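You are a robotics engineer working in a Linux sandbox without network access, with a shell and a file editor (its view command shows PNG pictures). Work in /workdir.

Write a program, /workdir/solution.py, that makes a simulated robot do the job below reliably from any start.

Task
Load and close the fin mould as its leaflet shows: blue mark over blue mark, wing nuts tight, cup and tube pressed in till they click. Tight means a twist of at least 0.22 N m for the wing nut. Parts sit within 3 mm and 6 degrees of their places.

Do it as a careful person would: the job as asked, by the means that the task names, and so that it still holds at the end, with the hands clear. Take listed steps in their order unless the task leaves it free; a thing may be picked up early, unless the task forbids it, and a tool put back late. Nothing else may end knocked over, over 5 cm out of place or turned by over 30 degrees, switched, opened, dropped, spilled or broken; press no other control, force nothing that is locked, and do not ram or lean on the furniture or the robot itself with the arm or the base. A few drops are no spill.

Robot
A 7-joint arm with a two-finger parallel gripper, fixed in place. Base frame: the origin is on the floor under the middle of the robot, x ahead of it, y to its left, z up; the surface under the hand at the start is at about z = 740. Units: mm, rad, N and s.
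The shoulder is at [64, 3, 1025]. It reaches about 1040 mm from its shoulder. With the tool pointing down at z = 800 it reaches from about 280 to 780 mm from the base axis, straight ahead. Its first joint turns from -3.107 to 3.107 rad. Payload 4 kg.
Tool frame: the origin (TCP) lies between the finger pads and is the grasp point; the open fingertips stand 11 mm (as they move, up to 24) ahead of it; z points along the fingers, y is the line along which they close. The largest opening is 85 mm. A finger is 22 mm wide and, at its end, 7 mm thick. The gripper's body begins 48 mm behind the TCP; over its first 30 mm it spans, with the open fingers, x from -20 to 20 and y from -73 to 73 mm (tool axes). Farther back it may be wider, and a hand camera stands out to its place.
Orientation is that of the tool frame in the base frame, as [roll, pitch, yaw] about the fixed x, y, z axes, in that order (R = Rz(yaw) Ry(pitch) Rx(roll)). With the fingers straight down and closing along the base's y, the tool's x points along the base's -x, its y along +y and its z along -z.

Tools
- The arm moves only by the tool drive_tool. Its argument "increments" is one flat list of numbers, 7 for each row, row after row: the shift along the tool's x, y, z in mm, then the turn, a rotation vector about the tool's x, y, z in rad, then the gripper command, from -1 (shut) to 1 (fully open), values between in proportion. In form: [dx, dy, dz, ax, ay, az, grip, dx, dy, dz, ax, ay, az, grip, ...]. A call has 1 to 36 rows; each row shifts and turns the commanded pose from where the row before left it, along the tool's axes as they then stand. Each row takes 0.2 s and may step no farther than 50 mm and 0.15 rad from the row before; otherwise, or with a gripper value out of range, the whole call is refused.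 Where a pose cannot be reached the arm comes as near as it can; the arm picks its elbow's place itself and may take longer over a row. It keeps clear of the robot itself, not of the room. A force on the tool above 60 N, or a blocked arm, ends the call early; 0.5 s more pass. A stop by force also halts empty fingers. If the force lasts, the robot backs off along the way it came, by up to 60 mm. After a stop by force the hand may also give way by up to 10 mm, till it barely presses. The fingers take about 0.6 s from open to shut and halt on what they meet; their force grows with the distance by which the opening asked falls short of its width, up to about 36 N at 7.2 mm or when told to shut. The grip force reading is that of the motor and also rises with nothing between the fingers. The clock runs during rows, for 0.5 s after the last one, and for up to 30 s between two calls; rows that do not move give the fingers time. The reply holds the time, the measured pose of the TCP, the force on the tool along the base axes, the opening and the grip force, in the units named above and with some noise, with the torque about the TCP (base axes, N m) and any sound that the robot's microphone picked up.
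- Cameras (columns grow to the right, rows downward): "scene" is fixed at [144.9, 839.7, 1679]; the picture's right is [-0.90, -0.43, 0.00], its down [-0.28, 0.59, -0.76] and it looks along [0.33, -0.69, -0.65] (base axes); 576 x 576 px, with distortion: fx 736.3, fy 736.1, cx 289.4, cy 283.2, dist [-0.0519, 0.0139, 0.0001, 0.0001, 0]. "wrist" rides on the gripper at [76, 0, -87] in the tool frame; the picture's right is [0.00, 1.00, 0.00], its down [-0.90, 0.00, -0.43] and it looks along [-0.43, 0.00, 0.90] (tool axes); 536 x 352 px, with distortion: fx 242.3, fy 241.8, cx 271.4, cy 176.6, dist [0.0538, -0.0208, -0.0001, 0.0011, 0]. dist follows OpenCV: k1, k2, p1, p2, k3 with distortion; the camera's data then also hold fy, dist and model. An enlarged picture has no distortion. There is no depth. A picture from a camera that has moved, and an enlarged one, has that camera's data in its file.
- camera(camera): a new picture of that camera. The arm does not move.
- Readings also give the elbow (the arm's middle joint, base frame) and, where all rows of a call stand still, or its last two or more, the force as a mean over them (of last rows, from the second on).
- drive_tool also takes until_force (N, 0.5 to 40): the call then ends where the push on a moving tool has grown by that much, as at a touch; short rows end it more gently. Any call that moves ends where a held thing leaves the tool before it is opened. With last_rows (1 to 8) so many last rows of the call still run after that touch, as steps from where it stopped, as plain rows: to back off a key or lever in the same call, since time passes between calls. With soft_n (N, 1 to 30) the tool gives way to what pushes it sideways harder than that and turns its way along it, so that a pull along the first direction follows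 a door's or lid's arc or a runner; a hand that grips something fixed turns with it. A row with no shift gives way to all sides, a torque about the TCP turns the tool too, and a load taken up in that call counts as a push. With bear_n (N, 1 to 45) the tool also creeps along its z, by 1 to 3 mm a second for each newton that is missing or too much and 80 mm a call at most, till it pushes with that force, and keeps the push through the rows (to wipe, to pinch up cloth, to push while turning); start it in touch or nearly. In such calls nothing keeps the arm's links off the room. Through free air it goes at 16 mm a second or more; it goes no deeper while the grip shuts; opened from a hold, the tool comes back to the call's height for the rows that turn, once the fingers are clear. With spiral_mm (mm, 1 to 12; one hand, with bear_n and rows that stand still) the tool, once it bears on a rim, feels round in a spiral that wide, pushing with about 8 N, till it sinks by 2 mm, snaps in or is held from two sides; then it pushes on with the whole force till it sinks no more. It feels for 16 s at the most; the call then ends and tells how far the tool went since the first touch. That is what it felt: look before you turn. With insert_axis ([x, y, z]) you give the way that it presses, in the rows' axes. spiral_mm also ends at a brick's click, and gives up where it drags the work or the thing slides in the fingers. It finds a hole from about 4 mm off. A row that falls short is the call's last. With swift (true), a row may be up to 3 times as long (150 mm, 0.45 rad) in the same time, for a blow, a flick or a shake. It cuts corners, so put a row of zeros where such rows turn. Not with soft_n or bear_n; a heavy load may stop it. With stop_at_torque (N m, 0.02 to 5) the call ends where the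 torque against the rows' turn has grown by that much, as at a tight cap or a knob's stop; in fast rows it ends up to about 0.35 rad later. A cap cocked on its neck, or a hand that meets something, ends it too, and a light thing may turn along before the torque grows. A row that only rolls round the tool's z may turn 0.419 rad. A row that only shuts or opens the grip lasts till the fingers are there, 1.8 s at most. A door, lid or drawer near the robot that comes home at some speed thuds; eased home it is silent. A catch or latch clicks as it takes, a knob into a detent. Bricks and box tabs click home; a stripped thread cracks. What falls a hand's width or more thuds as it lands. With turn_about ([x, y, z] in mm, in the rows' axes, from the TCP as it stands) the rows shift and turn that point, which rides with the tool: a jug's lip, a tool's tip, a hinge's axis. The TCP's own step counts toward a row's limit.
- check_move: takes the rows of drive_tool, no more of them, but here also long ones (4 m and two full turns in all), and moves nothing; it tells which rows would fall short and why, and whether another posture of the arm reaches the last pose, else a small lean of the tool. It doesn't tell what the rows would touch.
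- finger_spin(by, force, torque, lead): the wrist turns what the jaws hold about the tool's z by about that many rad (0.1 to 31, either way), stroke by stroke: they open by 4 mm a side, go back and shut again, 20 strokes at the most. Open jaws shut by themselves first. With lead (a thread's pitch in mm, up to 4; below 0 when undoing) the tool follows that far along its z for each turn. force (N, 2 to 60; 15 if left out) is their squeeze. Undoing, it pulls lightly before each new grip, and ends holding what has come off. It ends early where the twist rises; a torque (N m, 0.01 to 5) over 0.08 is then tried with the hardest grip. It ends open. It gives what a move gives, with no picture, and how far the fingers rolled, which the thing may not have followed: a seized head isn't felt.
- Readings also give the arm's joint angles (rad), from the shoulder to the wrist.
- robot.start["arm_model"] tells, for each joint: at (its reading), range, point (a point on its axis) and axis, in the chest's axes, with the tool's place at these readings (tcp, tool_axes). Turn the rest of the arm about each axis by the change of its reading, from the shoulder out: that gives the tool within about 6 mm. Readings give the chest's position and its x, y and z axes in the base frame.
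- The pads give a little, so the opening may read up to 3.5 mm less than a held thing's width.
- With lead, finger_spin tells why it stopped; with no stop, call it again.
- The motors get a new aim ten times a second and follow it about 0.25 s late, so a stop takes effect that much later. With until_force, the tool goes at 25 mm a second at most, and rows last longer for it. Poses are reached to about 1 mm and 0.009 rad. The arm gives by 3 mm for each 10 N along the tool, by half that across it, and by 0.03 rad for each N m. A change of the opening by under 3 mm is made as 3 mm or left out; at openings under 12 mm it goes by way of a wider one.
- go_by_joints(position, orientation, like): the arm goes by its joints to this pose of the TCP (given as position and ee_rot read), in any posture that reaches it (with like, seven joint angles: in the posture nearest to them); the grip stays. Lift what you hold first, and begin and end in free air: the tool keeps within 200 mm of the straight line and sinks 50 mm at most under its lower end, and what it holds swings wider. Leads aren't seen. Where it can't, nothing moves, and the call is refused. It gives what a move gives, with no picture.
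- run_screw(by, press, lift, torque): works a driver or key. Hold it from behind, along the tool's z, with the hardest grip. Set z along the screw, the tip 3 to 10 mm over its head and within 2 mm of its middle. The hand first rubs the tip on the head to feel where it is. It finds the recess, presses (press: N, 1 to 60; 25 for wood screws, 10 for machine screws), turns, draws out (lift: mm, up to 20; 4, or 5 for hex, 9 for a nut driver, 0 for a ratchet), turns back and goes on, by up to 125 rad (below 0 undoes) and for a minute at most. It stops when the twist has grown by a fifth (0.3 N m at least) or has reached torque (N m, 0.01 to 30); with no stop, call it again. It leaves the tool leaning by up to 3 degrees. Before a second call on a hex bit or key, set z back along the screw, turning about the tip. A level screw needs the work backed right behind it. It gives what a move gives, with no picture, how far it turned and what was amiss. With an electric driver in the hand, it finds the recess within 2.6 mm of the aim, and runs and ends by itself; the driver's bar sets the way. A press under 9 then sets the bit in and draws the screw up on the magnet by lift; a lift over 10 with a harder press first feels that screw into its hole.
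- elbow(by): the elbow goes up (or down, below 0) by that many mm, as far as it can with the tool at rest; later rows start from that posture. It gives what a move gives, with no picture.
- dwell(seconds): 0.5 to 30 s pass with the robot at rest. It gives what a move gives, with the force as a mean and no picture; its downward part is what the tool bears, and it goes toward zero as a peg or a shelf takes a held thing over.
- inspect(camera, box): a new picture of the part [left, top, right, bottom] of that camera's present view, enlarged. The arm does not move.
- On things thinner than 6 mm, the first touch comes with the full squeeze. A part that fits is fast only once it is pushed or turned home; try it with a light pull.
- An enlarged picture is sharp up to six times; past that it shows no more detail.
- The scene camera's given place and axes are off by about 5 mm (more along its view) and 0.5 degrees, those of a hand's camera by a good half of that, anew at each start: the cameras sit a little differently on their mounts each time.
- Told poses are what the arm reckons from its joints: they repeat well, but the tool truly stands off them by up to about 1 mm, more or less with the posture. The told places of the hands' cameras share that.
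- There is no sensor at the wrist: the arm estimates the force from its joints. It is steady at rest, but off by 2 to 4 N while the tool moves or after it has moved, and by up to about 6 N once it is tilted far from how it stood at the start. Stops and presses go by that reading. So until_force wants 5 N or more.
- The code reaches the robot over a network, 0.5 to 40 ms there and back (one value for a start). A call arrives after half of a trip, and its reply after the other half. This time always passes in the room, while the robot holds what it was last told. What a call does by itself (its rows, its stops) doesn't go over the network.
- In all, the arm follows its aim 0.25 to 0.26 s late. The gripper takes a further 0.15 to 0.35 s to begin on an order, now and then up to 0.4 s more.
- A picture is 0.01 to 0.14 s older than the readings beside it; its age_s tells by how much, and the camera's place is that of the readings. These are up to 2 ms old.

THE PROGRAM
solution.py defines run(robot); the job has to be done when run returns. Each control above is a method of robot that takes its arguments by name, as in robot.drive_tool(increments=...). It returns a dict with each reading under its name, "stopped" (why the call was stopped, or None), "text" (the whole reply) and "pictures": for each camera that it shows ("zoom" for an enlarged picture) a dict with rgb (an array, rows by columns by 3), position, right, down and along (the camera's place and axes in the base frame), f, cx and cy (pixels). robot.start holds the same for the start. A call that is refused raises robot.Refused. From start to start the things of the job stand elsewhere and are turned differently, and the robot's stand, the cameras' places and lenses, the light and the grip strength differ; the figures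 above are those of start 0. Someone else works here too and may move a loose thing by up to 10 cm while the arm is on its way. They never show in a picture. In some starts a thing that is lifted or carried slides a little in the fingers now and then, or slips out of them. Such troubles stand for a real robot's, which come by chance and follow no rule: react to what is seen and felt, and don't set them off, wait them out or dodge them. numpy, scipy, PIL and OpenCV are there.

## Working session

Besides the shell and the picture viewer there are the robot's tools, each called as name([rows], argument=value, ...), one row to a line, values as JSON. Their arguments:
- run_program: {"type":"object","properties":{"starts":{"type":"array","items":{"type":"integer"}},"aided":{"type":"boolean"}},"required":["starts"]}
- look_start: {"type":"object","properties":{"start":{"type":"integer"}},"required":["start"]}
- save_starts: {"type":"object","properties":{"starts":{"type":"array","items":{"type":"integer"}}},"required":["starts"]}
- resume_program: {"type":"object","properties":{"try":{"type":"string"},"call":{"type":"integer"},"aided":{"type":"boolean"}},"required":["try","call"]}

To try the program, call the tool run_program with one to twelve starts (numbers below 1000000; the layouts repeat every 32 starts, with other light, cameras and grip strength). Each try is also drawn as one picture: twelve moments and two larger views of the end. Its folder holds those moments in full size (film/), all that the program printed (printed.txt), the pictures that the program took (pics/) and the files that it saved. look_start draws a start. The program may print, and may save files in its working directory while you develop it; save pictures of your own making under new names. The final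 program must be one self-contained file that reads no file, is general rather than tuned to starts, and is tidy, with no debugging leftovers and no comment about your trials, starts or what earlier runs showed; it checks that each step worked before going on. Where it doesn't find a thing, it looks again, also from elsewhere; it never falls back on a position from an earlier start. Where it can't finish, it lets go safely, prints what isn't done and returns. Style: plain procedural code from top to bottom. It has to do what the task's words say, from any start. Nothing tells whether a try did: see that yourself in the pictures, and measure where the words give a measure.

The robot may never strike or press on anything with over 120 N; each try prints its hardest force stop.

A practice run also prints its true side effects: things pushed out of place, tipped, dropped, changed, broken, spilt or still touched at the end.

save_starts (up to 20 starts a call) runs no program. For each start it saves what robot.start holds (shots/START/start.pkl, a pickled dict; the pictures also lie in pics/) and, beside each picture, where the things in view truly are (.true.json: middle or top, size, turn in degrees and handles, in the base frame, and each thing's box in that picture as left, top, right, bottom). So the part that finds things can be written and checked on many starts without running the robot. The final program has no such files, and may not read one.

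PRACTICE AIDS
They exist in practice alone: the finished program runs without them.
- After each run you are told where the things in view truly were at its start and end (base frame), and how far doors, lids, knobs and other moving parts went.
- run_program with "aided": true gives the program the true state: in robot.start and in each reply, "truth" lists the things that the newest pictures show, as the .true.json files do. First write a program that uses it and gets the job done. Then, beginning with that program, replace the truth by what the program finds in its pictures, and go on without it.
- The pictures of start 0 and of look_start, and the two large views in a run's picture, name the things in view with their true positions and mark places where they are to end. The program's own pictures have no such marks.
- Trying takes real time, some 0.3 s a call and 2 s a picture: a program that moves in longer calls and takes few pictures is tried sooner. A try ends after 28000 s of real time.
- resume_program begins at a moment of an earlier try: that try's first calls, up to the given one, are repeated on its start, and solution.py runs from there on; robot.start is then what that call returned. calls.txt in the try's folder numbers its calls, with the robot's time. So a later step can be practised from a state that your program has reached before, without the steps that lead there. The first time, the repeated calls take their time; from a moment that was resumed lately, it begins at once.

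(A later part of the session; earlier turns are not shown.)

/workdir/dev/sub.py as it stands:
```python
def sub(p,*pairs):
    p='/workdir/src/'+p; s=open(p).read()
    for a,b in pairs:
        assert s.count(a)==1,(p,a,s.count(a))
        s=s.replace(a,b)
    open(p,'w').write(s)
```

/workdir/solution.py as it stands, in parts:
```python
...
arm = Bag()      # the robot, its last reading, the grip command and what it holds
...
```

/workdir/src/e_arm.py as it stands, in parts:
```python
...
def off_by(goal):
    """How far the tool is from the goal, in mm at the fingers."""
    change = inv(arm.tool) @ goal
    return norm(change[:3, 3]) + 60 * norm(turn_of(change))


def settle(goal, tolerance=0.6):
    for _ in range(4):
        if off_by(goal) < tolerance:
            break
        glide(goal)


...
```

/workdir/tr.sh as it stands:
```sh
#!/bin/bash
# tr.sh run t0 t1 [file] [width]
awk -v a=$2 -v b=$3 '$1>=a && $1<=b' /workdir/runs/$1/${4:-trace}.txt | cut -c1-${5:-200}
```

```bash
cd /workdir && cat src/e_arm.py
```

```text
# ---------------------------------------------------------------- moving the arm

DOWN = pose(turn=(np.pi, 0, 0))
STILL = [0.0] * 6


def note(reply):
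    arm.reply, arm.width = reply, reply['grip_width']
    arm.tool = pose(reply['position'])
    arm.tool[:3, :3] = Rotation.from_euler('xyz', reply['ee_rot']).as_matrix()
    heard = ''.join(line for line in reply['text'].splitlines() if line.startswith('heard'))
    arm.clicked = (arm.clicked or 'snap' in heard or 'click' in heard) and 'pop' not in heard


def slipped():
    """The part has left its place in the fingers; it still counts as held if they cannot shut."""
    kind = arm.held.kind
    note(arm.robot.drive_tool(increments=[*STILL, arm.grip]))
    arm.held.width = arm.width
    if arm.width < 1:
        arm.held = None
    return Trouble(f'the {kind} slipped {"in" if arm.held else "out of"} the fingers')


def drive(rows, **guards):
    """Run the rows; tell whether one of the guards stopped them."""
    for first in range(0, len(rows), 36):
        increments = [float(value) for row in rows[first:first + 36] for value in (*row, arm.grip)]
        note(arm.robot.drive_tool(increments=increments, **guards))
        stop = arm.reply['stopped']
        if arm.held and ('left the tool' in (stop or '') or arm.width < arm.held.width - 4):
            raise slipped()
        if stop and not guards:
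            raise Trouble(stop)
        if stop or 'out of reach' in arm.reply['text']:
            return bool(stop)
    return False


def set_opening(width):
    arm.grip = float(np.clip(width / 42.5 - 1, -1, 1))


def jaws(width):
    set_opening(width)
    drive([STILL])


def raised(T, by):
    return pose(UP * by) @ T


def rows_through(poses, step, turn_step=0.14):
    rows = []
    for A, B in zip(poses, poses[1:]):
        change = inv(A) @ B
        shift, turn = change[:3, 3], turn_of(change)
        count = int(max(norm(shift) / step, norm(turn) / turn_step)) + 1
        rows += [[*apply(pose(turn=-turn * i / count), shift / count), *turn / count] for i in range(count)]
    return rows


def glide(goal, step=12, **guards):
    return drive(rows_through([arm.tool, goal], step) + [STILL] * (not guards), **guards)


def off_by(goal):
    """How far the tool is from the goal, in mm at the fingers."""
    change = inv(arm.tool) @ goal
    return norm(change[:3, 3]) + 60 * norm(turn_of(change))


def settle(goal, tolerance=0.6):
    for _ in range(4):
        if off_by(goal) < tolerance:
            break
        glide(goal)


def lower(distance, force, step=3):
    """Go straight down till something pushes back; tell whether it did."""
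    return glide(raised(arm.tool, -distance), step, until_force=force)


def swing(a, b):
    """The least turn that takes direction a to direction b."""
    axis = np.cross(a, b)
    return unit(axis) * np.arctan2(norm(axis), a @ b)


def corner(a, b, opposite):
    """The angle between the sides a and b of a triangle."""
    return np.arccos(np.clip((a ** 2 + b ** 2 - opposite ** 2) / (2 * a * b), -1, 1))


def posture(poses):
    """With the elbow up: the wrist's distance from the shoulder, and its angles.

    The hand is turned to a side round the forearm, bent off the forearm's line, and rolled round its own.
    """
    line = apply(poses, (0, 0, -arm.hand)) - arm.shoulder
    stretch, left = norm(line), unit(np.cross(UP, line))
    dip = corner(arm.fore, stretch, arm.upper)[..., None]
    forearm = np.cos(dip) * unit(line) - np.sin(dip) * np.cross(unit(line), left)
    R = np.stack([np.cross(left, forearm), left, forearm], -2) @ poses[..., :3, :3]
    return Bag(stretch=stretch, side=bearing(R[..., 2]), bend=np.arccos(np.clip(R[..., 2, 2], -1, 1)),
               roll=bearing(R[..., 2, :]))


def pose_with(place, side, bend, roll):
    """The tool pose at this place that has the elbow up and the wrist at these angles."""
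    hand = pose(UP * arm.fore) @ spin(side) @ lean(bend) @ spin(np.pi - roll) @ pose(UP * arm.hand)
    (x, y, z), line = hand[:3, 3], place - arm.shoulder
    out = np.sqrt(max(1, norm(line[:2]) ** 2 - y ** 2))
    pitch = np.arctan2(out, line[2]) + corner(np.hypot(x, z), np.hypot(out, line[2]), arm.upper) - np.arctan2(x, z)
    T = spin(bearing(line) - np.arctan2(y, out)) @ lean(pitch) @ hand
    T[:3, 3] = place
    return T


def sweep(goal, step):
    """Poses straight to the goal. The wrist's angles change evenly, which keeps them off their stops."""
    start, end = (np.array([*T[:3, 3], posture(T).side, posture(T).bend, posture(T).roll]) for T in (arm.tool, goal))
    rolled = arm.reply['joint angles'][6]
    end[5] = start[5] + wrap(rolled + end[5] - start[5]) - rolled
    change = end - start
    count = int(max(norm(change[:3]) / step, norm(change[3:5]) / 0.09, abs(change[5]) / 0.13)) + 2
    return np.array([pose_with(state[:3], *state[3:]) for state in np.linspace(start, end, count)])


def hand_points(width):
    points = []
    for i, box in enumerate(hand_boxes(width)):
        spacing = 6 if i < 8 and i % 4 < 2 else 12 if i < 9 else 24
        grid = block(*(np.linspace(*ends, int(np.ceil(np.ptp(ends) / spacing)) + 1) for ends in box))
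        points.append(grid[np.any([np.isin(grid[:, k], box[k]) for k in range(3)], 0)])
    return np.vstack(points)


def load_points():
    if not arm.held:
        return np.zeros((0, 3))
    form = SHAPES[arm.held.kind]
    foot = form.solids[0].min(0), form.solids[0].max(0)
    sole = block(*(np.arange(foot[0][k], foot[1][k], 12) for k in (0, 1)), [foot[0][2]])
    return apply(arm.held.T, np.vstack([form.corners, sole[:len(sole) * (form.radius > 50)]]))


def route(goal, spare):
    """Rows to the goal that pass over everything on the way, with this spare height."""
    step = 16 if arm.held else 40
    poses = sweep(goal, step)
    heights = np.maximum(widened(height_map(scenery()), 12) + 9, BENCH + 24)
    points = np.vstack([hand_points(arm.width), hand_points(42.5 * (arm.grip + 1)), load_points()])
    need = np.maximum(0, spare - headroom(heights, poses, points))
    index = np.arange(len(poses))
    lifts = (need - 0.7 * step * np.maximum(0, abs(index[:, None] - index) - 1)).max(1)
    poses = [raised(T, lift) for T, lift in zip(poses, lifts)]
    up = rows_through([arm.tool, poses[0]], 12) + [STILL] if lifts[0] > 0.5 else []
    down = [STILL] + rows_through([poses[-1], goal], 10) if lifts[-1] > 0.5 else []
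    return up + rows_through(poses, 1.2 * step) + down + [STILL]


def rise():
    glide(raised(arm.tool, max(0, BENCH + 200 - arm.tool[2, 3])), 15)


def unwind():
    """Go to a plain posture, elbow up, high over the middle of the bench."""
    home = np.array([520, 0, BENCH + 260])
    rise()
    glide(pose((min(0, 600 - arm.tool[0, 3]), 0, 0)) @ arm.tool, 30)
    for _ in range(3):
        try:
            return note(arm.robot.go_by_joints(position=home.tolist(), orientation=[np.pi, 0, np.pi / 2],
                                               like=[0, 0.4, 0, 1.5, 0, 1.2, 1.5]))
        except arm.robot.Refused:
            plumb = pose(turn=swing(arm.tool[:3, 2], -UP)) @ arm.tool @ spin(0.7 * arm.reply['joint angles'][6])
            plumb[:3, 3] = home
            glide(plumb, 30)
            note(arm.robot.elbow(by=300))
    raise Trouble('the arm does not come to a plain posture')


def travel(goal, spare=0):
    plain = posture(arm.tool)
    if norm(wrap(np.subtract(arm.reply['joint angles'][5:], (plain.bend, plain.roll)))) > 0.5 and off_by(goal) > 50:
        note(arm.robot.elbow(by=300))
    if arm.reply['joint angles'][5] < 0 and not arm.held:
        unwind()
    drive(route(goal, spare))
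    if off_by(goal) > 8 and norm(arm.reply['contact_force']) < 9:
        unwind()
        drive(route(goal, spare))
    if off_by(goal) > 8:
        raise Trouble('the arm fell short of a pose')


# ---------------------------------------------------------------- planning grips and views

def strain(poses, roll=None):
    """How awkward the poses are for the arm; endless where it cannot take them and rise from them."""
    low, high = posture(poses), posture(raised(poses, 55))
    farthest, sharpest = np.maximum(low.stretch, high.stretch), np.maximum(low.bend, high.bend)
    limit = arm.upper + arm.fore - 7
    tilt = np.arccos(np.clip(-poses[..., 2, 2], -1, 1))
    cost = (tilt / 0.8) ** 2 + np.maximum(0, farthest - limit + 25) / 40
    cost += 2 * np.maximum(0, 0.7 - low.bend) + 3 * np.maximum(0, sharpest - 1.75)
    cost += 0.4 * np.maximum(0, abs(low.side) - 0.8)
    if roll is None:
        cost += 0.4 * (low.roll / 2.7) ** 6 + 0.04 * abs(low.roll - arm.reply['joint angles'][6])
    else:
        cost += 0.5 * abs(low.roll - roll)
    able = (farthest < limit) & (low.stretch > 255) & (low.bend > 0.35) & (sharpest < 1.97)
    return np.where(able & (abs(low.side) < 2.85) & (abs(low.roll) < 2.7) & (tilt < 1.2), cost, np.inf)


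def danger_maps(things):
    """Height maps with growing margins, each with the price of coming into it."""
    heights = height_map(things)
    return [(widened(heights, margin), price) for margin, price in ((2, np.inf), (5, 0.8), (10, 0.3))]


def pose_costs(poses, widths, maps, roll=None):
    """Strain, plus a price for coming near things with the hand at these openings."""
    cost = strain(poses, roll)
    points = np.vstack([hand_points(width) for width in widths])
    for some, (heights, price) in [(points[::15], maps[0])] + [(points, entry) for entry in maps]:
        left = np.isfinite(cost)
        if left.any():
            cost[left] += np.where(headroom(heights, poses[left], some) < 0.9, price, 0)
    return cost


def grip_choices(point, width, ways, pads, price=0.0, most=105):
    """Tool poses in a part's frame that put the point at each (across, depth) of the pads.

    The hand tilts about the pads by up to the most, in degrees.
    """
    choices = [(pose(point) @ way @ DOWN @ lean(tilt) @ pose((-across, 0, depth - tip(width))),
                price + 0.08 * abs(across) + 1.2 / depth)
               for way, tilt, (across, depth) in product(ways, np.radians(np.arange(-most, most + 1, 7.5)), pads)]
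    return Bag(width=width, poses=np.array([T for T, _ in choices]), prices=np.array([p for _, p in choices]))


def end_to_end(length, depth):
    """Grips on the two ends of a lying round part."""
    ways = [pose(turn=(side * np.pi / 2, 0, 0)) for side in (-1, 1)]
    return grip_choices((0, 0, length / 2), length, ways, [(across, depth) for across in (0, -9.5, 9.5)], 2.0, 0)


SHALLOW = [(0, 4), (-5, 4), (5, 4), (-8, 3), (8, 3)]
CORNER = [(-8.5, 2.3), (8.5, 2.3)]
DEEP = [(0, 12), (0, 7), (-5, 7), (5, 7)]
GRIPS = {
    'dowel': [grip_choices((0, 0, 29), 10, turns(1), DEEP + SHALLOW + CORNER), end_to_end(36, 3)],
    'bush': [grip_choices((0, 0, z), 14, turns(1), SHALLOW, price) for z, price in ((13.5, 0), (9, 0.3))]
    + [end_to_end(17, 5)],
    'core': [grip_choices((x, 0, 13.5), 56, turns(2), SHALLOW, price, 30) for x, price in ((28, 0), (12, 0.5))],
    'top': [grip_choices((2, 0, 36), 18, turns(2), DEEP, most=15)],
    'nut': [grip_choices((0, 0, 8.5), 15, turns(2), SHALLOW),
            grip_choices((0, 0, 15), 42, flips(np.pi / 2), DEEP + SHALLOW + CORNER, 1.0, 165)],
    'cup': [grip_choices((0, 0, 26), 31.6, turns(1), DEEP + SHALLOW[:1], most=150), end_to_end(40, 11)],
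    'tube': [grip_choices((0, 0, z), 13, turns(1), DEEP + SHALLOW, price) for z, price in ((40, 0), (45, 0.2))]
    + [end_to_end(50, 4)],
}
ROUND = ('dowel', 'bush', 'cup', 'tube')
SELF_RIGHTING = {'bush': [lean(-0.35), lean(0.35)], 'nut': [pose(turn=(side * 0.6, 0, 0)) for side in (-1, 1)]}


def grip_tables(thing, starts, goals, straight):
    """For each sort of grip and opening, the costs of its grips at each start and at each goal."""
    for grips in GRIPS[thing.kind][:1 if straight else None]:
        able = np.isfinite(strain(starts[:, None] @ grips.poses)).any(0)
        able &= (grips.poses[:, 2, 2] < -0.9999) | (not straight)
        tools = goals[:, None] @ grips.poses[able]
        places = pose_costs(tools, (grips.width, grips.width + 8), thing.there, 2.0 if straight else None)
        places += grips.prices[able] + np.maximum(0, -0.6 * tools[..., 2, 0])
        useful = np.isfinite(places).any(0)
        poses = grips.poses[able][useful]
        for gap, price in ((14, 0), (7, 0.6), (3, 1.5)) if useful.any() else ():
            picks = pose_costs(starts[:, None] @ poses, (grips.width, grips.width + gap), thing.here) + price
            yield Bag(poses=poses, width=grips.width, opening=grips.width + gap, picks=picks, places=places[:, useful])


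def alike(kind, T, count):
    """The pose, and those that look the same since the part is round or has two like ends."""
    if kind not in ROUND:
        return T[None]
    if abs(T[2, 2]) > 0.98:
        poses = T @ np.array(turns(count))
    else:
        poses = T @ spin(bearing(T[2, :3])) @ np.array(turns(4))
    if kind in ('dowel', 'bush') and not upright(T):
        poses = np.concatenate([poses, poses @ about(SHAPES[kind].middle, DOWN)])
    return poses


def plan(thing, goals, straight=False, onward=0.0):
    """The cheapest way to take the thing and bring it to one of the goals, each with its onward cost.

    straight asks for the fingers along the part's axis, with the wrist wound back for screwing.
    """
    starts = alike(thing.kind, thing.T, 24)
    best = Bag(cost=np.inf)
    for table in grip_tables(thing, starts, goals, straight):
        places = table.places + np.reshape(onward, (-1, 1))
        total = table.picks.min(0) + places.min(0)
        k = total.argmin()
        if total[k] < best.cost:
            best = Bag(cost=total[k], grip=table.poses[k], width=table.width, opening=table.opening,
                       start=starts[table.picks[:, k].argmin()], goal=goals[places[:, k].argmin()])
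    return best


def room_map(thing, z):
    """How far it is from each spot to the nearest other thing that stands higher than z."""
    return cv2.distanceTransform((height_map(scenery(thing)) <= z).astype(np.uint8), cv2.DIST_L2, 5)


def handy_places(thing, ways):
    """The thing, turned in these ways, on a few spots of free bench at an easy reach."""
    form = SHAPES[thing.kind]
    room = room_map(thing, BENCH)
    spots = block(np.arange(430, 660, 15), np.arange(-260, 400, 15), [BENCH])
    worth = np.minimum(height_at(room, spots), form.radius + 70) - 0.03 * norm(spots - thing.T[:3, 3])
    poses = []
    for _ in range(4):
        spot = spots[worth.argmax()]
        if not poses or height_at(room, spot) > form.radius + 15:
            rests = [rested(form, way, BENCH) for way in ways]
            poses += [pose((spot - apply(T, form.middle)) * (1, 1, 0)) @ T for T in rests]
        worth[norm(spots - spot) < 70] = -np.inf
    return np.array(poses)


def releases(thing, T):
    """The poses in which the thing may be let go so that it comes to rest at T."""
    if thing.kind in SELF_RIGHTING and upright(T) and not upright(thing.T):
        return np.array([rested(SHAPES[thing.kind], T @ tilt, BENCH) for tilt in SELF_RIGHTING[thing.kind]])
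    return alike(thing.kind, T, 1)


def plan_via(thing, places, goals, straight=False):
    """The cheapest way to put the thing at one of the places, from where it is to go on to a goal."""
    starts = np.concatenate([alike(thing.kind, T, 2) for T in places])
    onward = np.full(len(places), 99.0)
    for table in grip_tables(thing, starts, goals, straight):
        onward = np.minimum(onward, (table.picks + table.places.min(0)).reshape(len(places), -1).min(1))
    good = onward < onward.min() + 0.6
    stops = [releases(thing, T) for T in places[good]]
    way = plan(thing, np.concatenate(stops), onward=np.repeat(onward[good] + 0.5, len(stops[0])))
    way.onward = onward.min() + 0.5
    return way


def plan_move(thing, goals, straight, bias):
    """A way to a goal; where that, with the bias, costs much, maybe one to a handier place first."""
    form = SHAPES[thing.kind]
    thing.here = thing.there = danger_maps(scenery(thing))
    if thing.kind in ('top', 'nut'):
        thing.here = danger_maps(scenery(thing) + [(Bag(solids=form.solids[:1], planes=form.planes[:1]), thing.T)])
    ways = [plan(thing, goals, straight, bias)]
    standing = handy_places(thing, turns(24))
    if ways[0].cost > 3.2:
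        ways.append(plan_via(thing, standing, goals, straight))
    if min(way.cost for way in ways) > 4.2 and not upright(thing.T) and form.radius < 50:
        sides = [NUT_ON_SIDE, inv(NUT_ON_SIDE)] if thing.kind == 'nut' else [lean(np.pi / 2)]
        lying = [way for side in sides for way in turns(12, side)]
        stands = np.concatenate([releases(thing, T) for T in standing[::2]])
        ways.append(plan_via(thing, handy_places(thing, lying), stands))
        ways[2].cost += ways[1].onward
    way = min(ways, key=lambda way: way.cost)
    way.direct = way is ways[0]
    return way


def vantage(point, sight, others):
    """An easy tool pose from which the camera has the point at these coordinates of its own.

    It keeps away from where the other views were taken, so that together they tell the point's height.
    """
    seen = apply(lens.nominal, sight)
    poses = np.array([pose(point) @ spin(angle) @ DOWN @ lean(tilt) @ pose(-seen)
                      for angle, tilt in product(round_about(24), (0, -0.25, 0.25, -0.5, 0.5))])
    costs = pose_costs(raised(poses, -15), [arm.width], danger_maps(scenery()))
    for view in others:
        costs += 0.05 * np.maximum(0, 100 - norm(apply(poses, lens.nominal[:3, 3]) - view.told[:3, 3]))
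    if not np.isfinite(costs.min()):
        raise Trouble('no place to look from')
    return poses[costs.argmin()]
```

```bash
cd /workdir && cat src/f_look.py src/c_fit.py
```

```text
# ---------------------------------------------------------------- looking

def photo(box, with_load=True):
    picture = arm.robot.inspect(camera='wrist', box=[float(edge) for edge in box])['pictures']['zoom']
    held = [(SHAPES[arm.held.kind], arm.tool @ arm.held.T)] if arm.held and with_load else []
    return make_view(picture, arm.tool, arm.width, held)


def look(point, radius, with_load=True):
    """An enlarged picture of what lies within the radius of the point."""
    seen = apply(inv(arm.tool @ lens.nominal @ lens.mount), point)
    depth = max(seen[2], 40)
    half = lens.size / 2 * np.clip(2 * radius * lens.f / depth / lens.size[1], 1 / 6, 1)
    middle = np.clip(lens.centre + lens.f * seen[:2] / depth, half, lens.size - half)
    return photo([*(middle - half), *(middle + half)], with_load)


def look_twice(point, radius, distance):
    """Pictures of the point from two sides."""
    set_opening(85)
    views = []
    for side in (-55, 55):
        travel(vantage(point, (side, -20, distance), views))
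        views.append(look(point, radius))
    return views


def scan():
    """Overlapping pictures of the whole bench; each scan looks from other places than the one before."""
    world.scans += 1
    heading, x = ((np.pi / 2, 550), (-np.pi / 2, 535), (np.pi / 2, 510))[(world.scans - 1) % 3]
    jaws(85)
    rows = np.linspace(-460, 460, 9)
    views = []
    for y in rows[::-1] if arm.tool[1, 3] > 0 else rows:
        travel(pose((x - 30 * (abs(y) > 400), y, BENCH + 250)) @ spin(heading) @ DOWN)
        for left in (0, 0.245, 0.49):
            views.append(photo(np.array([left, 0.05, left + 0.51, 0.56]) * np.tile(lens.size, 2)))
    return views


def fit_mould(views, screens=()):
    """Fit the mould's pose anew, since it slides easily; tell whether the pictures bear it out."""
    form, screens = SHAPES[mould_kind()], [*screens, *seated()]
    guesses = [world.mould @ spin(angle) for angle in (0, -0.02, 0.02, -0.04, 0.04)]
    T = slide_search(form, guesses, views, 7.5, 1.5, screens)[0]
    T = refine(form, T, views, (2, 2, 0, 0, 0, 0.02), screens=screens)
    good = quality(form, T, views, screens) > 0.42
    if good:
        world.mould = T
    return good


def find_mould(views):
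    if world.mould is not None and fit_mould(views):
        return
    world.mould = None
    sort = LOOKS[mould_kind()]
    fits = search(mould_kind(), views, sort.rests[0], BENCH, 5)
    score, T, _ = max(fits, key=lambda fit: fit[0], default=(0, None, None))
    if score < sort.least:
        raise Trouble('the mould is not to be seen')
    world.mould = raised(T, BENCH - T[2, 3])


def calibrate(views):
    """Fit the camera's mount to pictures of the mould from several sides and heights."""
    middle = world.mould[:3, 3]
    heading = bearing(middle - arm.shoulder)
    views = list(views)
    for angle, end in ((2.2, -1), (0.8, 1), (-0.8, -1), (-2.2, 1)):
        point = apply(world.mould, (70 * end, 0, FACE))
        travel(raised(pose(point), 70) @ spin(heading + angle) @ DOWN)
        views += [look(point, 50), look(middle, 110)]
    for windows in ((8, 6, 4, 3, 2), (1.5, 1, 0.7)):
        world.mould = refine(SHAPES['base'], world.mould, views, (5, 5, 0, 0, 0, 0.05), windows, calibrate=True)
    if quality(SHAPES['base'], world.mould, views) < 0.55:
        raise Trouble('the camera does not agree with the mould')


def usual_floor(kind):
    return BENCH + 10 * (kind == 'tube')


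def middle_of(thing):
    return apply(thing.T, SHAPES[thing.kind].middle)


def doubts(thing):
    """How often a thing at this spot has turned out not to be there."""
    return sum(norm(middle_of(thing) - spot) < 12 for spot in world.mirages)


def recheck(thing, views, reach, slack=0.0):
    """Fit a loose thing to fresh pictures; it may have been moved."""
    form = SHAPES[thing.kind]
    middle, screens = middle_of(thing), around(thing.T, form, thing)
    angles = np.linspace(-0.5, 0.5, 7) if reach > 2 and (thing.kind == 'nut' or not upright(thing.T)) else [0]
    levels = slack * (np.arange(-3, 4) if len(angles) == 1 else np.arange(-1, 2))
    guesses = [raised(about(middle, spin(angle)) @ thing.T, z) for angle in angles for z in np.unique(levels)]
    _, T = best_fit(thing.kind, guesses, views, reach, 0.75, screens, slack)
    colourless = form.radius < 50 and not upright(T) and filling(thing.kind, T, views) < 0.2
    if min(quality(form, T, [view], screens) for view in views) < LOOKS[thing.kind].least - 0.08 + 0.12 * colourless:
        world.mirages.append(middle)
        raise Trouble(f'the {thing.kind} is not where it was')
    thing.T = T


def examine(thing):
    """Measure a thing from two sides unless it stands as it was laid out; give the pictures."""
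    radius = SHAPES[thing.kind].radius
    if upright(thing.T) and not thing.moved:
        return []
    views = look_twice(middle_of(thing), radius + 14, 175 + radius / 2)
    recheck(thing, views, 6, 3)
    return views


def borne_out(thing):
    try:
        examine(thing)
    except Trouble:
        return False
    return True


def novelty(kind, T, patch, views):
    """How much better these pictures show the thing than the first ones, in which it may be a stain or clutter."""
    spots = (patch.outline + patch.place) / 2
    stains = [sample(colour_mask(view, LOOKS[kind].colour), project(view, spots)[None]).mean()
              for view in world.first_views if within(view, project(view, spots)).all()]
    before = max(filling(kind, T, world.first_views), np.mean(stains or [0]))
    return 0.5 * (filling(kind, T, views) - before) - 0.7 * max(0, quality(SHAPES[kind], T, world.first_views))


def apart(thing, others):
    """Whether the thing is none of these others, nor a part that sits in the mould."""
    middles = [middle_of(other) for other in others] + [apply(T, form.middle) for form, T in seated()]
    return all(norm(middle - middle_of(thing)) > 10 for middle in middles)


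def collect(kind, views):
    """Note the things of this kind that are still missing.

    After the first survey they may have fallen anywhere. Then what was not there at first, and lies near the
    last mishap, is the more likely. What was there at first counts if it rests as usual, or nothing else turns up.
    """
    sort, form = LOOKS[kind], SHAPES[kind]
    missing = sort.count - sum(thing.kind == kind for thing in world.loose + world.done)
    if missing < 1:
        return
    fits = [(0.1, *fit) for fit in search(kind, views, sort.rests[0], usual_floor(kind))]
    for ways in sort.rests if world.first_views else ():
        leaning = ways is sort.rests[-1] and form.radius < 50
        fits += [(-0.1 * leaning, *fit) for fit in search(kind, views, ways, slack=1)]
    heights = height_map(scenery())
    ranked = []
    for bonus, score, T, patch in fits:
        thing = Bag(kind=kind, T=T, moved=bool(world.first_views))
        odds = bonus - 0.2 * doubts(thing)
        if world.first_views:
            score += max(novelty(kind, T, patch, views), 0 if bonus > 0 or world.misses[kind] > 1 else -1)
            odds -= 0.0004 * norm(middle_of(thing) - world.mishap)
        buried = height_at(heights, middle_of(thing)) > middle_of(thing)[2] + 5
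        if score > sort.least and not buried:
            ranked.append((score + odds, thing))
    tried = []
    for _, thing in sorted(ranked, key=lambda fit: -fit[0]):
        if missing and len(tried) < 5 and apart(thing, world.loose + tried):
            tried.append(thing)
            if not world.first_views or borne_out(thing) and apart(thing, world.loose):
                world.loose.append(thing)
                missing -= 1
    world.misses[kind] = world.misses[kind] + 1 if missing else 0


def find_block(views):
    """The drilled block is found by the tube that stands in it."""
    for thing in list(world.loose):
        if thing.kind == 'tube' and upright(thing.T) and abs(thing.T[2, 3] - usual_floor('tube')) < 2:
            guesses = [raised(thing.T, -10) @ turn @ pose((-18, 0, 0)) for turn in turns(90)]
            score, T = best_fit('block', guesses, views, 3, 3)
            if score > 0.35:
                world.loose.append(Bag(kind='block', T=T))


def survey():
    """Look over the whole bench and note afresh where everything is."""
    views = scan()
    world.leaflet = find_leaflet(views)
    known, world.loose = world.loose, []
    find_mould(views)
    if not world.first_views:
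        collect('top', views)
        calibrate(views)
        world.loose = []
    for thing in known:
        screens = around(thing.T, SHAPES[thing.kind])
        score, thing.T = best_fit(thing.kind, [thing.T], views, 3, 1.5, screens)
        if score > (LOOKS[thing.kind].least - 0.05 if thing.kind in LOOKS else 0.3) and not doubts(thing):
            world.loose.append(thing)
    for kind in ('top', 'core', 'cup', 'tube', 'nut', 'bush', 'dowel'):
        collect(kind, views)
        if kind == 'tube' and all(thing.kind != 'block' for thing in world.loose):
            find_block(views)
    world.first_views = world.first_views or views


# ---------------------------------------------------------------- pictures and fitting

OPPONENT = np.array([[0.33, 0.33, 0.33], [1.9, -1.9, 0], [0.95, 0.95, -1.9]], np.float32)


def make_view(picture, tool, width, held=()):
    """A picture with its camera, and with the fingers and held thing that hide parts of it."""
    fingers = shape([block(*box) + block(*[(-1, 1)] * 3) for box in hand_boxes(width)[:9]])
    return Bag(rgb=picture['rgb'], told=tool @ lens.nominal, f=picture['f'],
               centre=np.array([picture['cx'], picture['cy']]), size=np.array(picture['rgb'].shape[1::-1]),
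               screens=[(fingers, tool), *held], masks={})


@lru_cache(14)
def tones(view):
    """Brightness as a share of the light round about, and two colour differences as shares of brightness."""
    image = cv2.GaussianBlur(cv2.transform(view.rgb.astype(np.float32), OPPONENT), (0, 0), 1.0)
    light = image[..., 0]
    return image / np.dstack([cv2.blur(light, (61, 61)) + 20, light + 25, light + 25])


def camera_of(view):
    return view.told @ lens.mount


def project(view, points):
    seen = apply(inv(camera_of(view)), points)
    return view.centre + view.f * lens.scale * seen[..., :2] / np.maximum(seen[..., 2:], 1)


def cast(view, pixels, z):
    """Where the rays through these pixels meet the level z."""
    C = camera_of(view)
    flat = (np.asarray(pixels, float) - view.centre) / (view.f * lens.scale)
    rays = flat @ C[:3, :2].T + C[:3, 2]
    return C[:3, 3] + rays * (z - C[2, 3]) / rays[..., 2:]


def within(view, pixels, border=3):
    return ((pixels > border) & (pixels < view.size - 1 - border)).all(-1)


def pixels_per_mm(view, point):
    return view.f / max(apply(inv(view.told), point)[2], 50)


def sample(image, pixels):
    return cv2.remap(image, pixels.astype(np.float32), None, cv2.INTER_LINEAR, borderMode=cv2.BORDER_REPLICATE)


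def hidden(eye, points, screens):
    """Which points lie behind or inside any solid of the screens."""
    gone = np.zeros(len(points), bool)
    for form, T in screens:
        back = inv(T)
        start, ends = apply(back, eye), apply(back, points)
        for planes in form.planes:
            a = planes[:, :3] @ start + planes[:, 3] + 0.15
            b = ends @ planes[:, :3].T + planes[:, 3] + 0.15
            crossing = a / np.where(a == b, 1e-9, a - b)
            enter = np.where(a > b, crossing, 0).max(1)
            leave = np.where(a < b, crossing, 2).min(1)
            gone |= (enter < leave) & (norm(ends - start) * (1 - enter) > 2.5)
    return gone


def edges(form, T, view, screens=()):
    """Points on the edges that a shape at T shows in the view, and the edges' normals there."""
    eye = camera_of(view)[:3, 3]
    lines = list(form.marks)
    for solid in form.solids:
        hull = cv2.convexHull(project(view, apply(T, solid)).astype(np.float32), returnPoints=False)
        lines.append(along(solid[hull.ravel()], form.spacing))
    points = apply(T, np.vstack([line[0] for line in lines]))
    ways = np.vstack([line[1] for line in lines]) @ T[:3, :3].T
    pixels = project(view, points)
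    normals = unit(project(view, points + 0.1 * ways) - pixels)[:, ::-1] * (1, -1)
    shown = within(view, pixels)
    shown[shown] = ~hidden(eye, points[shown], [(form, T), *view.screens, *screens])
    return points[shown], normals[shown]


@lru_cache(24)
def edge_field(view, blur):
    """Strength (0 to 1) and doubled direction of the colour edges, seen at this scale in pixels."""
    smooth = cv2.GaussianBlur(tones(view), (0, 0), blur) if blur > 1 else tones(view)
    right, down = (cv2.Sobel(smooth, -1, *order, ksize=1, scale=blur / 2) for order in ((1, 0), (0, 1)))
    xx, yy, xy = (np.einsum('ijk,ijk->ij', a, b) for a, b in ((right, right), (down, down), (right, down)))
    return np.dstack([xx - yy, 2 * xy]) / (xx + yy + 0.025 ** 2)[..., None]


def agreement(form, T, views, shifts, blur, screens=()):
    """How well the pictures show the shape's edges (about 0 to 1), for each shift of T."""
    total, count = np.zeros(len(shifts)), 0
    for view in views:
        points, normals = edges(form, T, view, screens)
        if len(points):
            field = edge_field(view, max(1.0, round(2 * blur * pixels_per_mm(view, points[0])) / 2))
            doubled = np.stack([normals[:, 0] ** 2 - normals[:, 1] ** 2, 2 * normals.prod(1)], 1)
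            total += np.einsum('spc,pc->s', sample(field, project(view, points + shifts[:, None])), doubled)
            count += len(points)
    return total / (count + 10)


def quality(form, T, views, screens=()):
    return agreement(form, T, views, np.zeros((1, 3)), 0.35, screens)[0]


def slide_search(form, guesses, views, reach, step, screens=()):
    """Each guess, slid sideways to where it agrees best with the pictures; the best come first."""
    line = np.arange(-reach, reach + step / 2, step)
    shifts = block(line, line, [0])
    found = []
    for T in guesses:
        scores = agreement(form, T, views, shifts, 0.6 * step, screens) - 0.004 * norm(shifts)
        found.append((scores.max(), pose(shifts[scores.argmax()]) @ T))
    return [T for _, T in sorted(found, key=lambda item: -item[0])]


def snap(view, points, normals, window):
    """Offset in pixels from each point to the nearest strong edge along its normal, and a weight."""
    reach = max(window * pixels_per_mm(view, points[0]), 2.0)
    steps = np.linspace(-reach, reach, 2 * int(min(reach, 12) * 2) + 1)
    lines = project(view, points)[:, None] + steps[None, :, None] * normals[:, None]
    half = normals[:, None] * max(0.75, reach / 12)
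    slope = norm(sample(tones(view), lines + half) - sample(tones(view), lines - half))
    peaks = (slope[:, 1:-1] >= slope[:, :-2]) & (slope[:, 1:-1] > slope[:, 2:])
    best = (peaks * np.sqrt(slope[:, 1:-1]) * np.exp(-(steps[1:-1] / reach) ** 2)).argmax(1)
    rows = np.arange(len(points))
    a, b, c = (slope[rows, best + k] for k in range(3))
    offset = steps[best + 1] + (steps[1] - steps[0]) * (a - c) / np.minimum(2 * (a - 2 * b + c), -1e-6)
    return offset, peaks[rows, best] * b ** 2 / (b ** 2 + 0.06 ** 2)


def refine(form, T, views, leeway, windows=(2, 1.2, 0.7, 0.5), screens=(), axes=np.eye(3), calibrate=False):
    """Fit the pose T of a shape to the pictures.

    leeway tells how far it may be off along and about the axes.
    With calibrate, the camera's mount and focal length are fitted too.
    """
    pivot = pose(apply(T, form.middle))
    pivot[:3, :3] = np.transpose(axes)
    leeway = np.array([*leeway, *([4, 4, 4, 0.01, 0.01, 0.01, 0.01] if calibrate else [])]) + 1e-6
    mount, scale = lens.mount, lens.scale

    def motion(x):
        if calibrate:
            lens.mount, lens.scale = mount @ pose(x[6:9], x[9:12]), scale * (1 + x[12])
        return pivot @ pose(x[:3], x[3:6]) @ inv(pivot)

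    x = np.zeros(len(leeway))
    for window in windows:
        M = motion(x)
        pairs = []
        for view in views:
            points, normals = edges(form, M @ T, view, screens)
            if len(points):
                offset, weight = snap(view, points, normals, window)
                goal = project(view, points) + offset[:, None] * normals
                pairs.append((view, apply(inv(M), points), normals / pixels_per_mm(view, points[0]), goal, weight))
        if not pairs:
            break

        def misses(x):
            M = motion(x)
            return np.concatenate([((project(view, apply(M, points)) - goal) * normals).sum(1)
                                   for view, points, normals, goal, _ in pairs])

        weight = np.concatenate([pair[4] for pair in pairs])
        miss = misses(x)
        slopes = np.stack([misses(x + nudge) - miss for nudge in np.diag(leeway * 1e-3)], 1) * 1e3
        step = np.zeros(len(x))
        for _ in range(5):
            trust = weight / (1 + ((miss + slopes @ step) / (0.4 * window)) ** 2) / 0.6 ** 2
            step = -np.linalg.solve(slopes.T * trust @ slopes + np.eye(len(x)), slopes.T @ (trust * miss) + x / leeway)
        x = x + step * leeway
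    return motion(x) @ T
```

```bash
cd /workdir && d=$(ls -d runs/*038*55* | head -1); echo $d; ls $d | head; ls $d/pics | wc -l; grep -n -E "^ *[0-9]+.*(110[5-9]|111[0-3])\.[0-9]" $d/calls.txt | cut -c1-160 | head -20; grep -v "stops so far" $d/printed.txt | grep -E "^At the|is in place|DROP|drop" | cut -c1-160 | head -40
```

```text
runs/038_start55
calls.txt
detail.txt
film
film.png
log.pkl
o001_recheck.jpg
o002_load.jpg
o003_mould.jpg
o004_recheck.jpg
o005_mould.jpg
1162
882:882 1108.4 s drive_tool
883:883 1108.4 s inspect
884:884 1108.7 s inspect
885:885 1109.7 s drive_tool
886:886 1110.7 s drive_tool
887:887 1111.6 s drive_tool
888:888 1112.5 s drive_tool
889:889 1113.1 s drive_tool
66 At the dowel: the dowel was dropped
259 At the dowel: the dowel was dropped
410 At the bush: the bush was dropped
524 At the bush: the bush was dropped
702 At the core: the core was dropped
797 At the top: the top was dropped
898 At the nut: the nut was dropped
1369 At the nut: the nut was dropped
1708 At the cup: the cup was dropped
1854 At the tube: the tube was dropped
```

```bash
cd /workdir && d=runs/038_start55; ls $d/pics | grep -E "^(88[0-9])" ; ls $d | grep -E "^o" | tail -80 | tr '\n' ' '; ./tr.sh 038_start55 880 1125 trace 200 | grep -v "stops so far" | head -40
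```

```text
881_zoom.json
881_zoom.png
883_zoom.json
883_zoom.png
885_zoom.json
885_zoom.png
887_zoom.json
887_zoom.png
889_zoom.json
889_zoom.png
o106_recheck_failed.jpg o107_mould.jpg o108_recheck_failed.jpg o109_recheck_failed.jpg o110_recheck_failed.jpg o111_recheck_failed.jpg o112_recheck_failed.jpg o113_mould.jpg o114_seat.jpg o115_recheck.jpg o116_load.jpg o117_load.jpg o118_recheck.jpg o119_recheck.jpg o120_load.jpg o121_load.jpg o122_mould.jpg o123_mould.jpg o124_seat.jpg o125_mould.jpg o126_seat.jpg o127_mould.jpg o128_recheck.jpg o129_mould.jpg o130_seat.jpg o131_recheck.jpg o132_recheck.jpg o133_load.jpg o134_mould.jpg o135_recheck.jpg o136_mould.jpg o137_seat.jpg o138_recheck.jpg o139_recheck.jpg o140_load.jpg o141_load.jpg o142_recheck.jpg o143_recheck.jpg o144_load.jpg o145_load.jpg o146_mould.jpg o147_mould.jpg o148_seat.jpg o149_mould.jpg o150_seat.jpg o151_recheck.jpg o152_recheck.jpg o153_load.jpg o154_mould.jpg o155_recheck.jpg o156_mould.jpg o157_seat.jpg o158_recheck.jpg o159_recheck.jpg o160_load.jpg o161_load.jpg o162_recheck.jpg o163_recheck.jpg o164_load.jpg o165_load.jpg o166_mould.jpg o167_mould.jpg o168_seat.jpg o169_recheck.jpg o170_load.jpg o171_mould.jpg o172_recheck.jpg o173_mould.jpg o174_seat.jpg o175_recheck.jpg o176_recheck.jpg o177_load.jpg o178_load.jpg o179_mould.jpg o180_load.jpg o181_mould.jpg o182_mould.jpg o183_seat.jpg o184_mould.jpg o185_seat.jpg  880.2   recheck(nut[384.1,-244.4,740.0 h-176 t0.0],..,6) -> None q0.63 n151 #100
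 889.1   measure_load() -> None [ 0.14 -0.05 29.99] z[-0. -0. -1.] x[-1.    0.01  0.  ] w15.1 q0.64 n108 #101
 890.3 take(nut[384.1,-244.4,740.0 h-176 t0.0],way(c2.16 w15 o29 pick[384.1,-244.4,769.1 h4 t0.0] place[411.8,47.7,821.1 h122 t0.0]),..) -> None [384.3,-244.1,792.5 h4 t0.2] F[0.8, 1.4, 0.4] Tz-0.21 w
 898.0 DROP nut 20 24 [410.9,47.3,840.8 h121 t0.1] [([432.0, -310.0, 751.0], 0), ([405.0, 35.0, 807.0], 23)]
 898.0 >> At the nut: the nut was dropped
 903.9 unwind() -> None 
 926.2   fit_mould(..) -> True [506.4,58.2,740.0 h2 t0.0] q0.00 n0 #102
 962.3     recheck(nut[404.1,35.4,792.6 h97 t0.0],..,6,3) -> None q0.35 n149 #103
 962.3   borne_out(nut[404.1,35.4,792.6 h97 t0.0]) -> True 
 962.3 survey() -> None cup[497.9,-181.4,756.5 h118 t89.1] tube[602.0,-205.2,750.0 h-42 t0.0] block[589.5,-189.4,740.0 h-52 t0.0] nut[432.1,-310.4,740.0 h-63 t0.0] nut[405.7,34.8,795.3 h95 t0.0] leafl
 966.2   fit_mould(..,..) -> True [506.0,58.4,740.0 h1 t0.0] q0.77 n244 #104
 966.2 find_in_seat(nut) -> None q0.06 n142 #105
 969.9   recheck FAILED q0.32 n150 #106
 969.9 >> At the nut: the nut is not where it was
 977.5 unwind() -> None 
 993.7   fit_mould(..) -> True [506.2,58.6,740.0 h2 t0.0] q0.00 n0 #107
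1032.8       recheck FAILED q0.30 n5 #108
1032.8   borne_out(nut[393.8,3.7,749.4 h117 t46.3]) -> False 
1036.6       recheck FAILED q0.00 n0 #109
1036.6   borne_out(nut[387.8,21.6,750.1 h132 t89.5]) -> False 
1040.5       recheck FAILED q0.45 n16 #110
1040.5   borne_out(nut[397.0,11.0,752.1 h-86 t61.7]) -> False 
1048.8       recheck FAILED q0.33 n14 #111
1048.8   borne_out(nut[400.3,32.3,780.3 h-101 t38.5]) -> False 
1053.4       recheck FAILED q0.00 n0 #112
1053.4   borne_out(nut[397.8,9.7,760.8 h97 t45.6]) -> False 
1053.4 survey() -> None cup[497.9,-181.3,755.5 h-110 t88.9] tube[602.4,-205.1,750.0 h-42 t0.0] block[589.6,-189.2,740.0 h-52 t0.0] nut[432.3,-310.7,740.0 h-63 t0.0] leaflet [751.7,22.6,740.0 h2 t0.0]
1057.2   fit_mould(..,..) -> True [506.2,58.2,740.0 h1 t0.0] q0.76 n244 #113
1057.2 find_in_seat(nut) -> None q0.01 n154 #114
1057.2 plan_move(nut[432.3,-310.7,740.0 h-63 t0.0],..,True,4) -> way(c2.63 w15 o29 pick[432.3,-310.7,769.1 h-63 t0.0] place[655.0,-95.0,769.1 h15 t0.0]) VIA
1067.5   recheck(nut[432.3,-310.7,740.0 h-63 t0.0],..,6) -> None q0.68 n152 #115
1078.1   measure_load() -> None [-0.26  0.01 28.59] z[ 0.  0. -1.] x[1.   0.01 0.  ] w15.1 q0.63 n109 #116
1079.3 take(nut[432.3,-310.7,740.0 h-63 t0.0],way(c2.63 w15 o29 pick[432.3,-310.7,769.1 h-63 t0.0] place[655.0,-95.0,769.1 h15 t0.0]),..) -> None [432.0,-310.3,791.9 h-63 t0.3] F[2.4, 0.2, -0.2] Tz-0.
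1080.6   !! out of reach, approached as far as the arm can: row 1 [431.9,-310.6,791.8 h-63 t0.2] F[1.6, 1.1, -0.5] Tz-0.06 w15.1 q[ 0.4  0.7 -0.1]
1086.4   measure_load() -> None [-0.22 -0.01 28.58] z[ 0.  0. -1.] x[1.   0.01 0.  ] w15.1 q0.65 n110 #117
1089.1   lower(12.21,6) -> False [654.5,-95.0,768.5 h16 t0.2] F[-0.1, 1.4, 4.3] Tz0.17 w15.1 q[0.  0.9 0.5]
1092.2 put_down([655.0,-95.0,740.0 h15 t0.0]) -> None 
1095.4 recheck(nut[654.3,-95.1,740.0 h15 t0.0],..,6,3) -> None q0.70 n150 #118
1095.4 plan_move(nut[654.7,-95.1,740.8 h16 t0.0],..,True,-1) -> way(c0.72 w15 o29 pick[654.7,-95.1,769.9 h16 t0.0] place[412.5,47.9,821.1 h121 t0.0]) 
1097.6   recheck(nut[654.7,-95.1,740.8 h16 t0.0],..,1.50) -> None q0.64 n151 #119
```

```bash
cd /workdir && python3 - <<'E'
exec(open('/workdir/dev/sub.py').read())
sub('e_arm.py',("""def settle(goal, tolerance=0.6):
    for _ in range(4):
        if off_by(goal) < tolerance:
""","""def settle(goal, tolerance=0.6):
    \"\"\"Close in on the goal, unless the tool has come to rest on something.\"\"\"
    for _ in range(4):
        if off_by(goal) < tolerance or arm.reply['contact_force'][2] > 14:
"""))
E
./build.sh && awk 'length>120' solution.py && cp solution.py /tmp/solution_v39.py && python3 -m pyflakes solution.py 2>&1 | head
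```

```text
1688 solution.py
python3.13: No module named pyflakes
```

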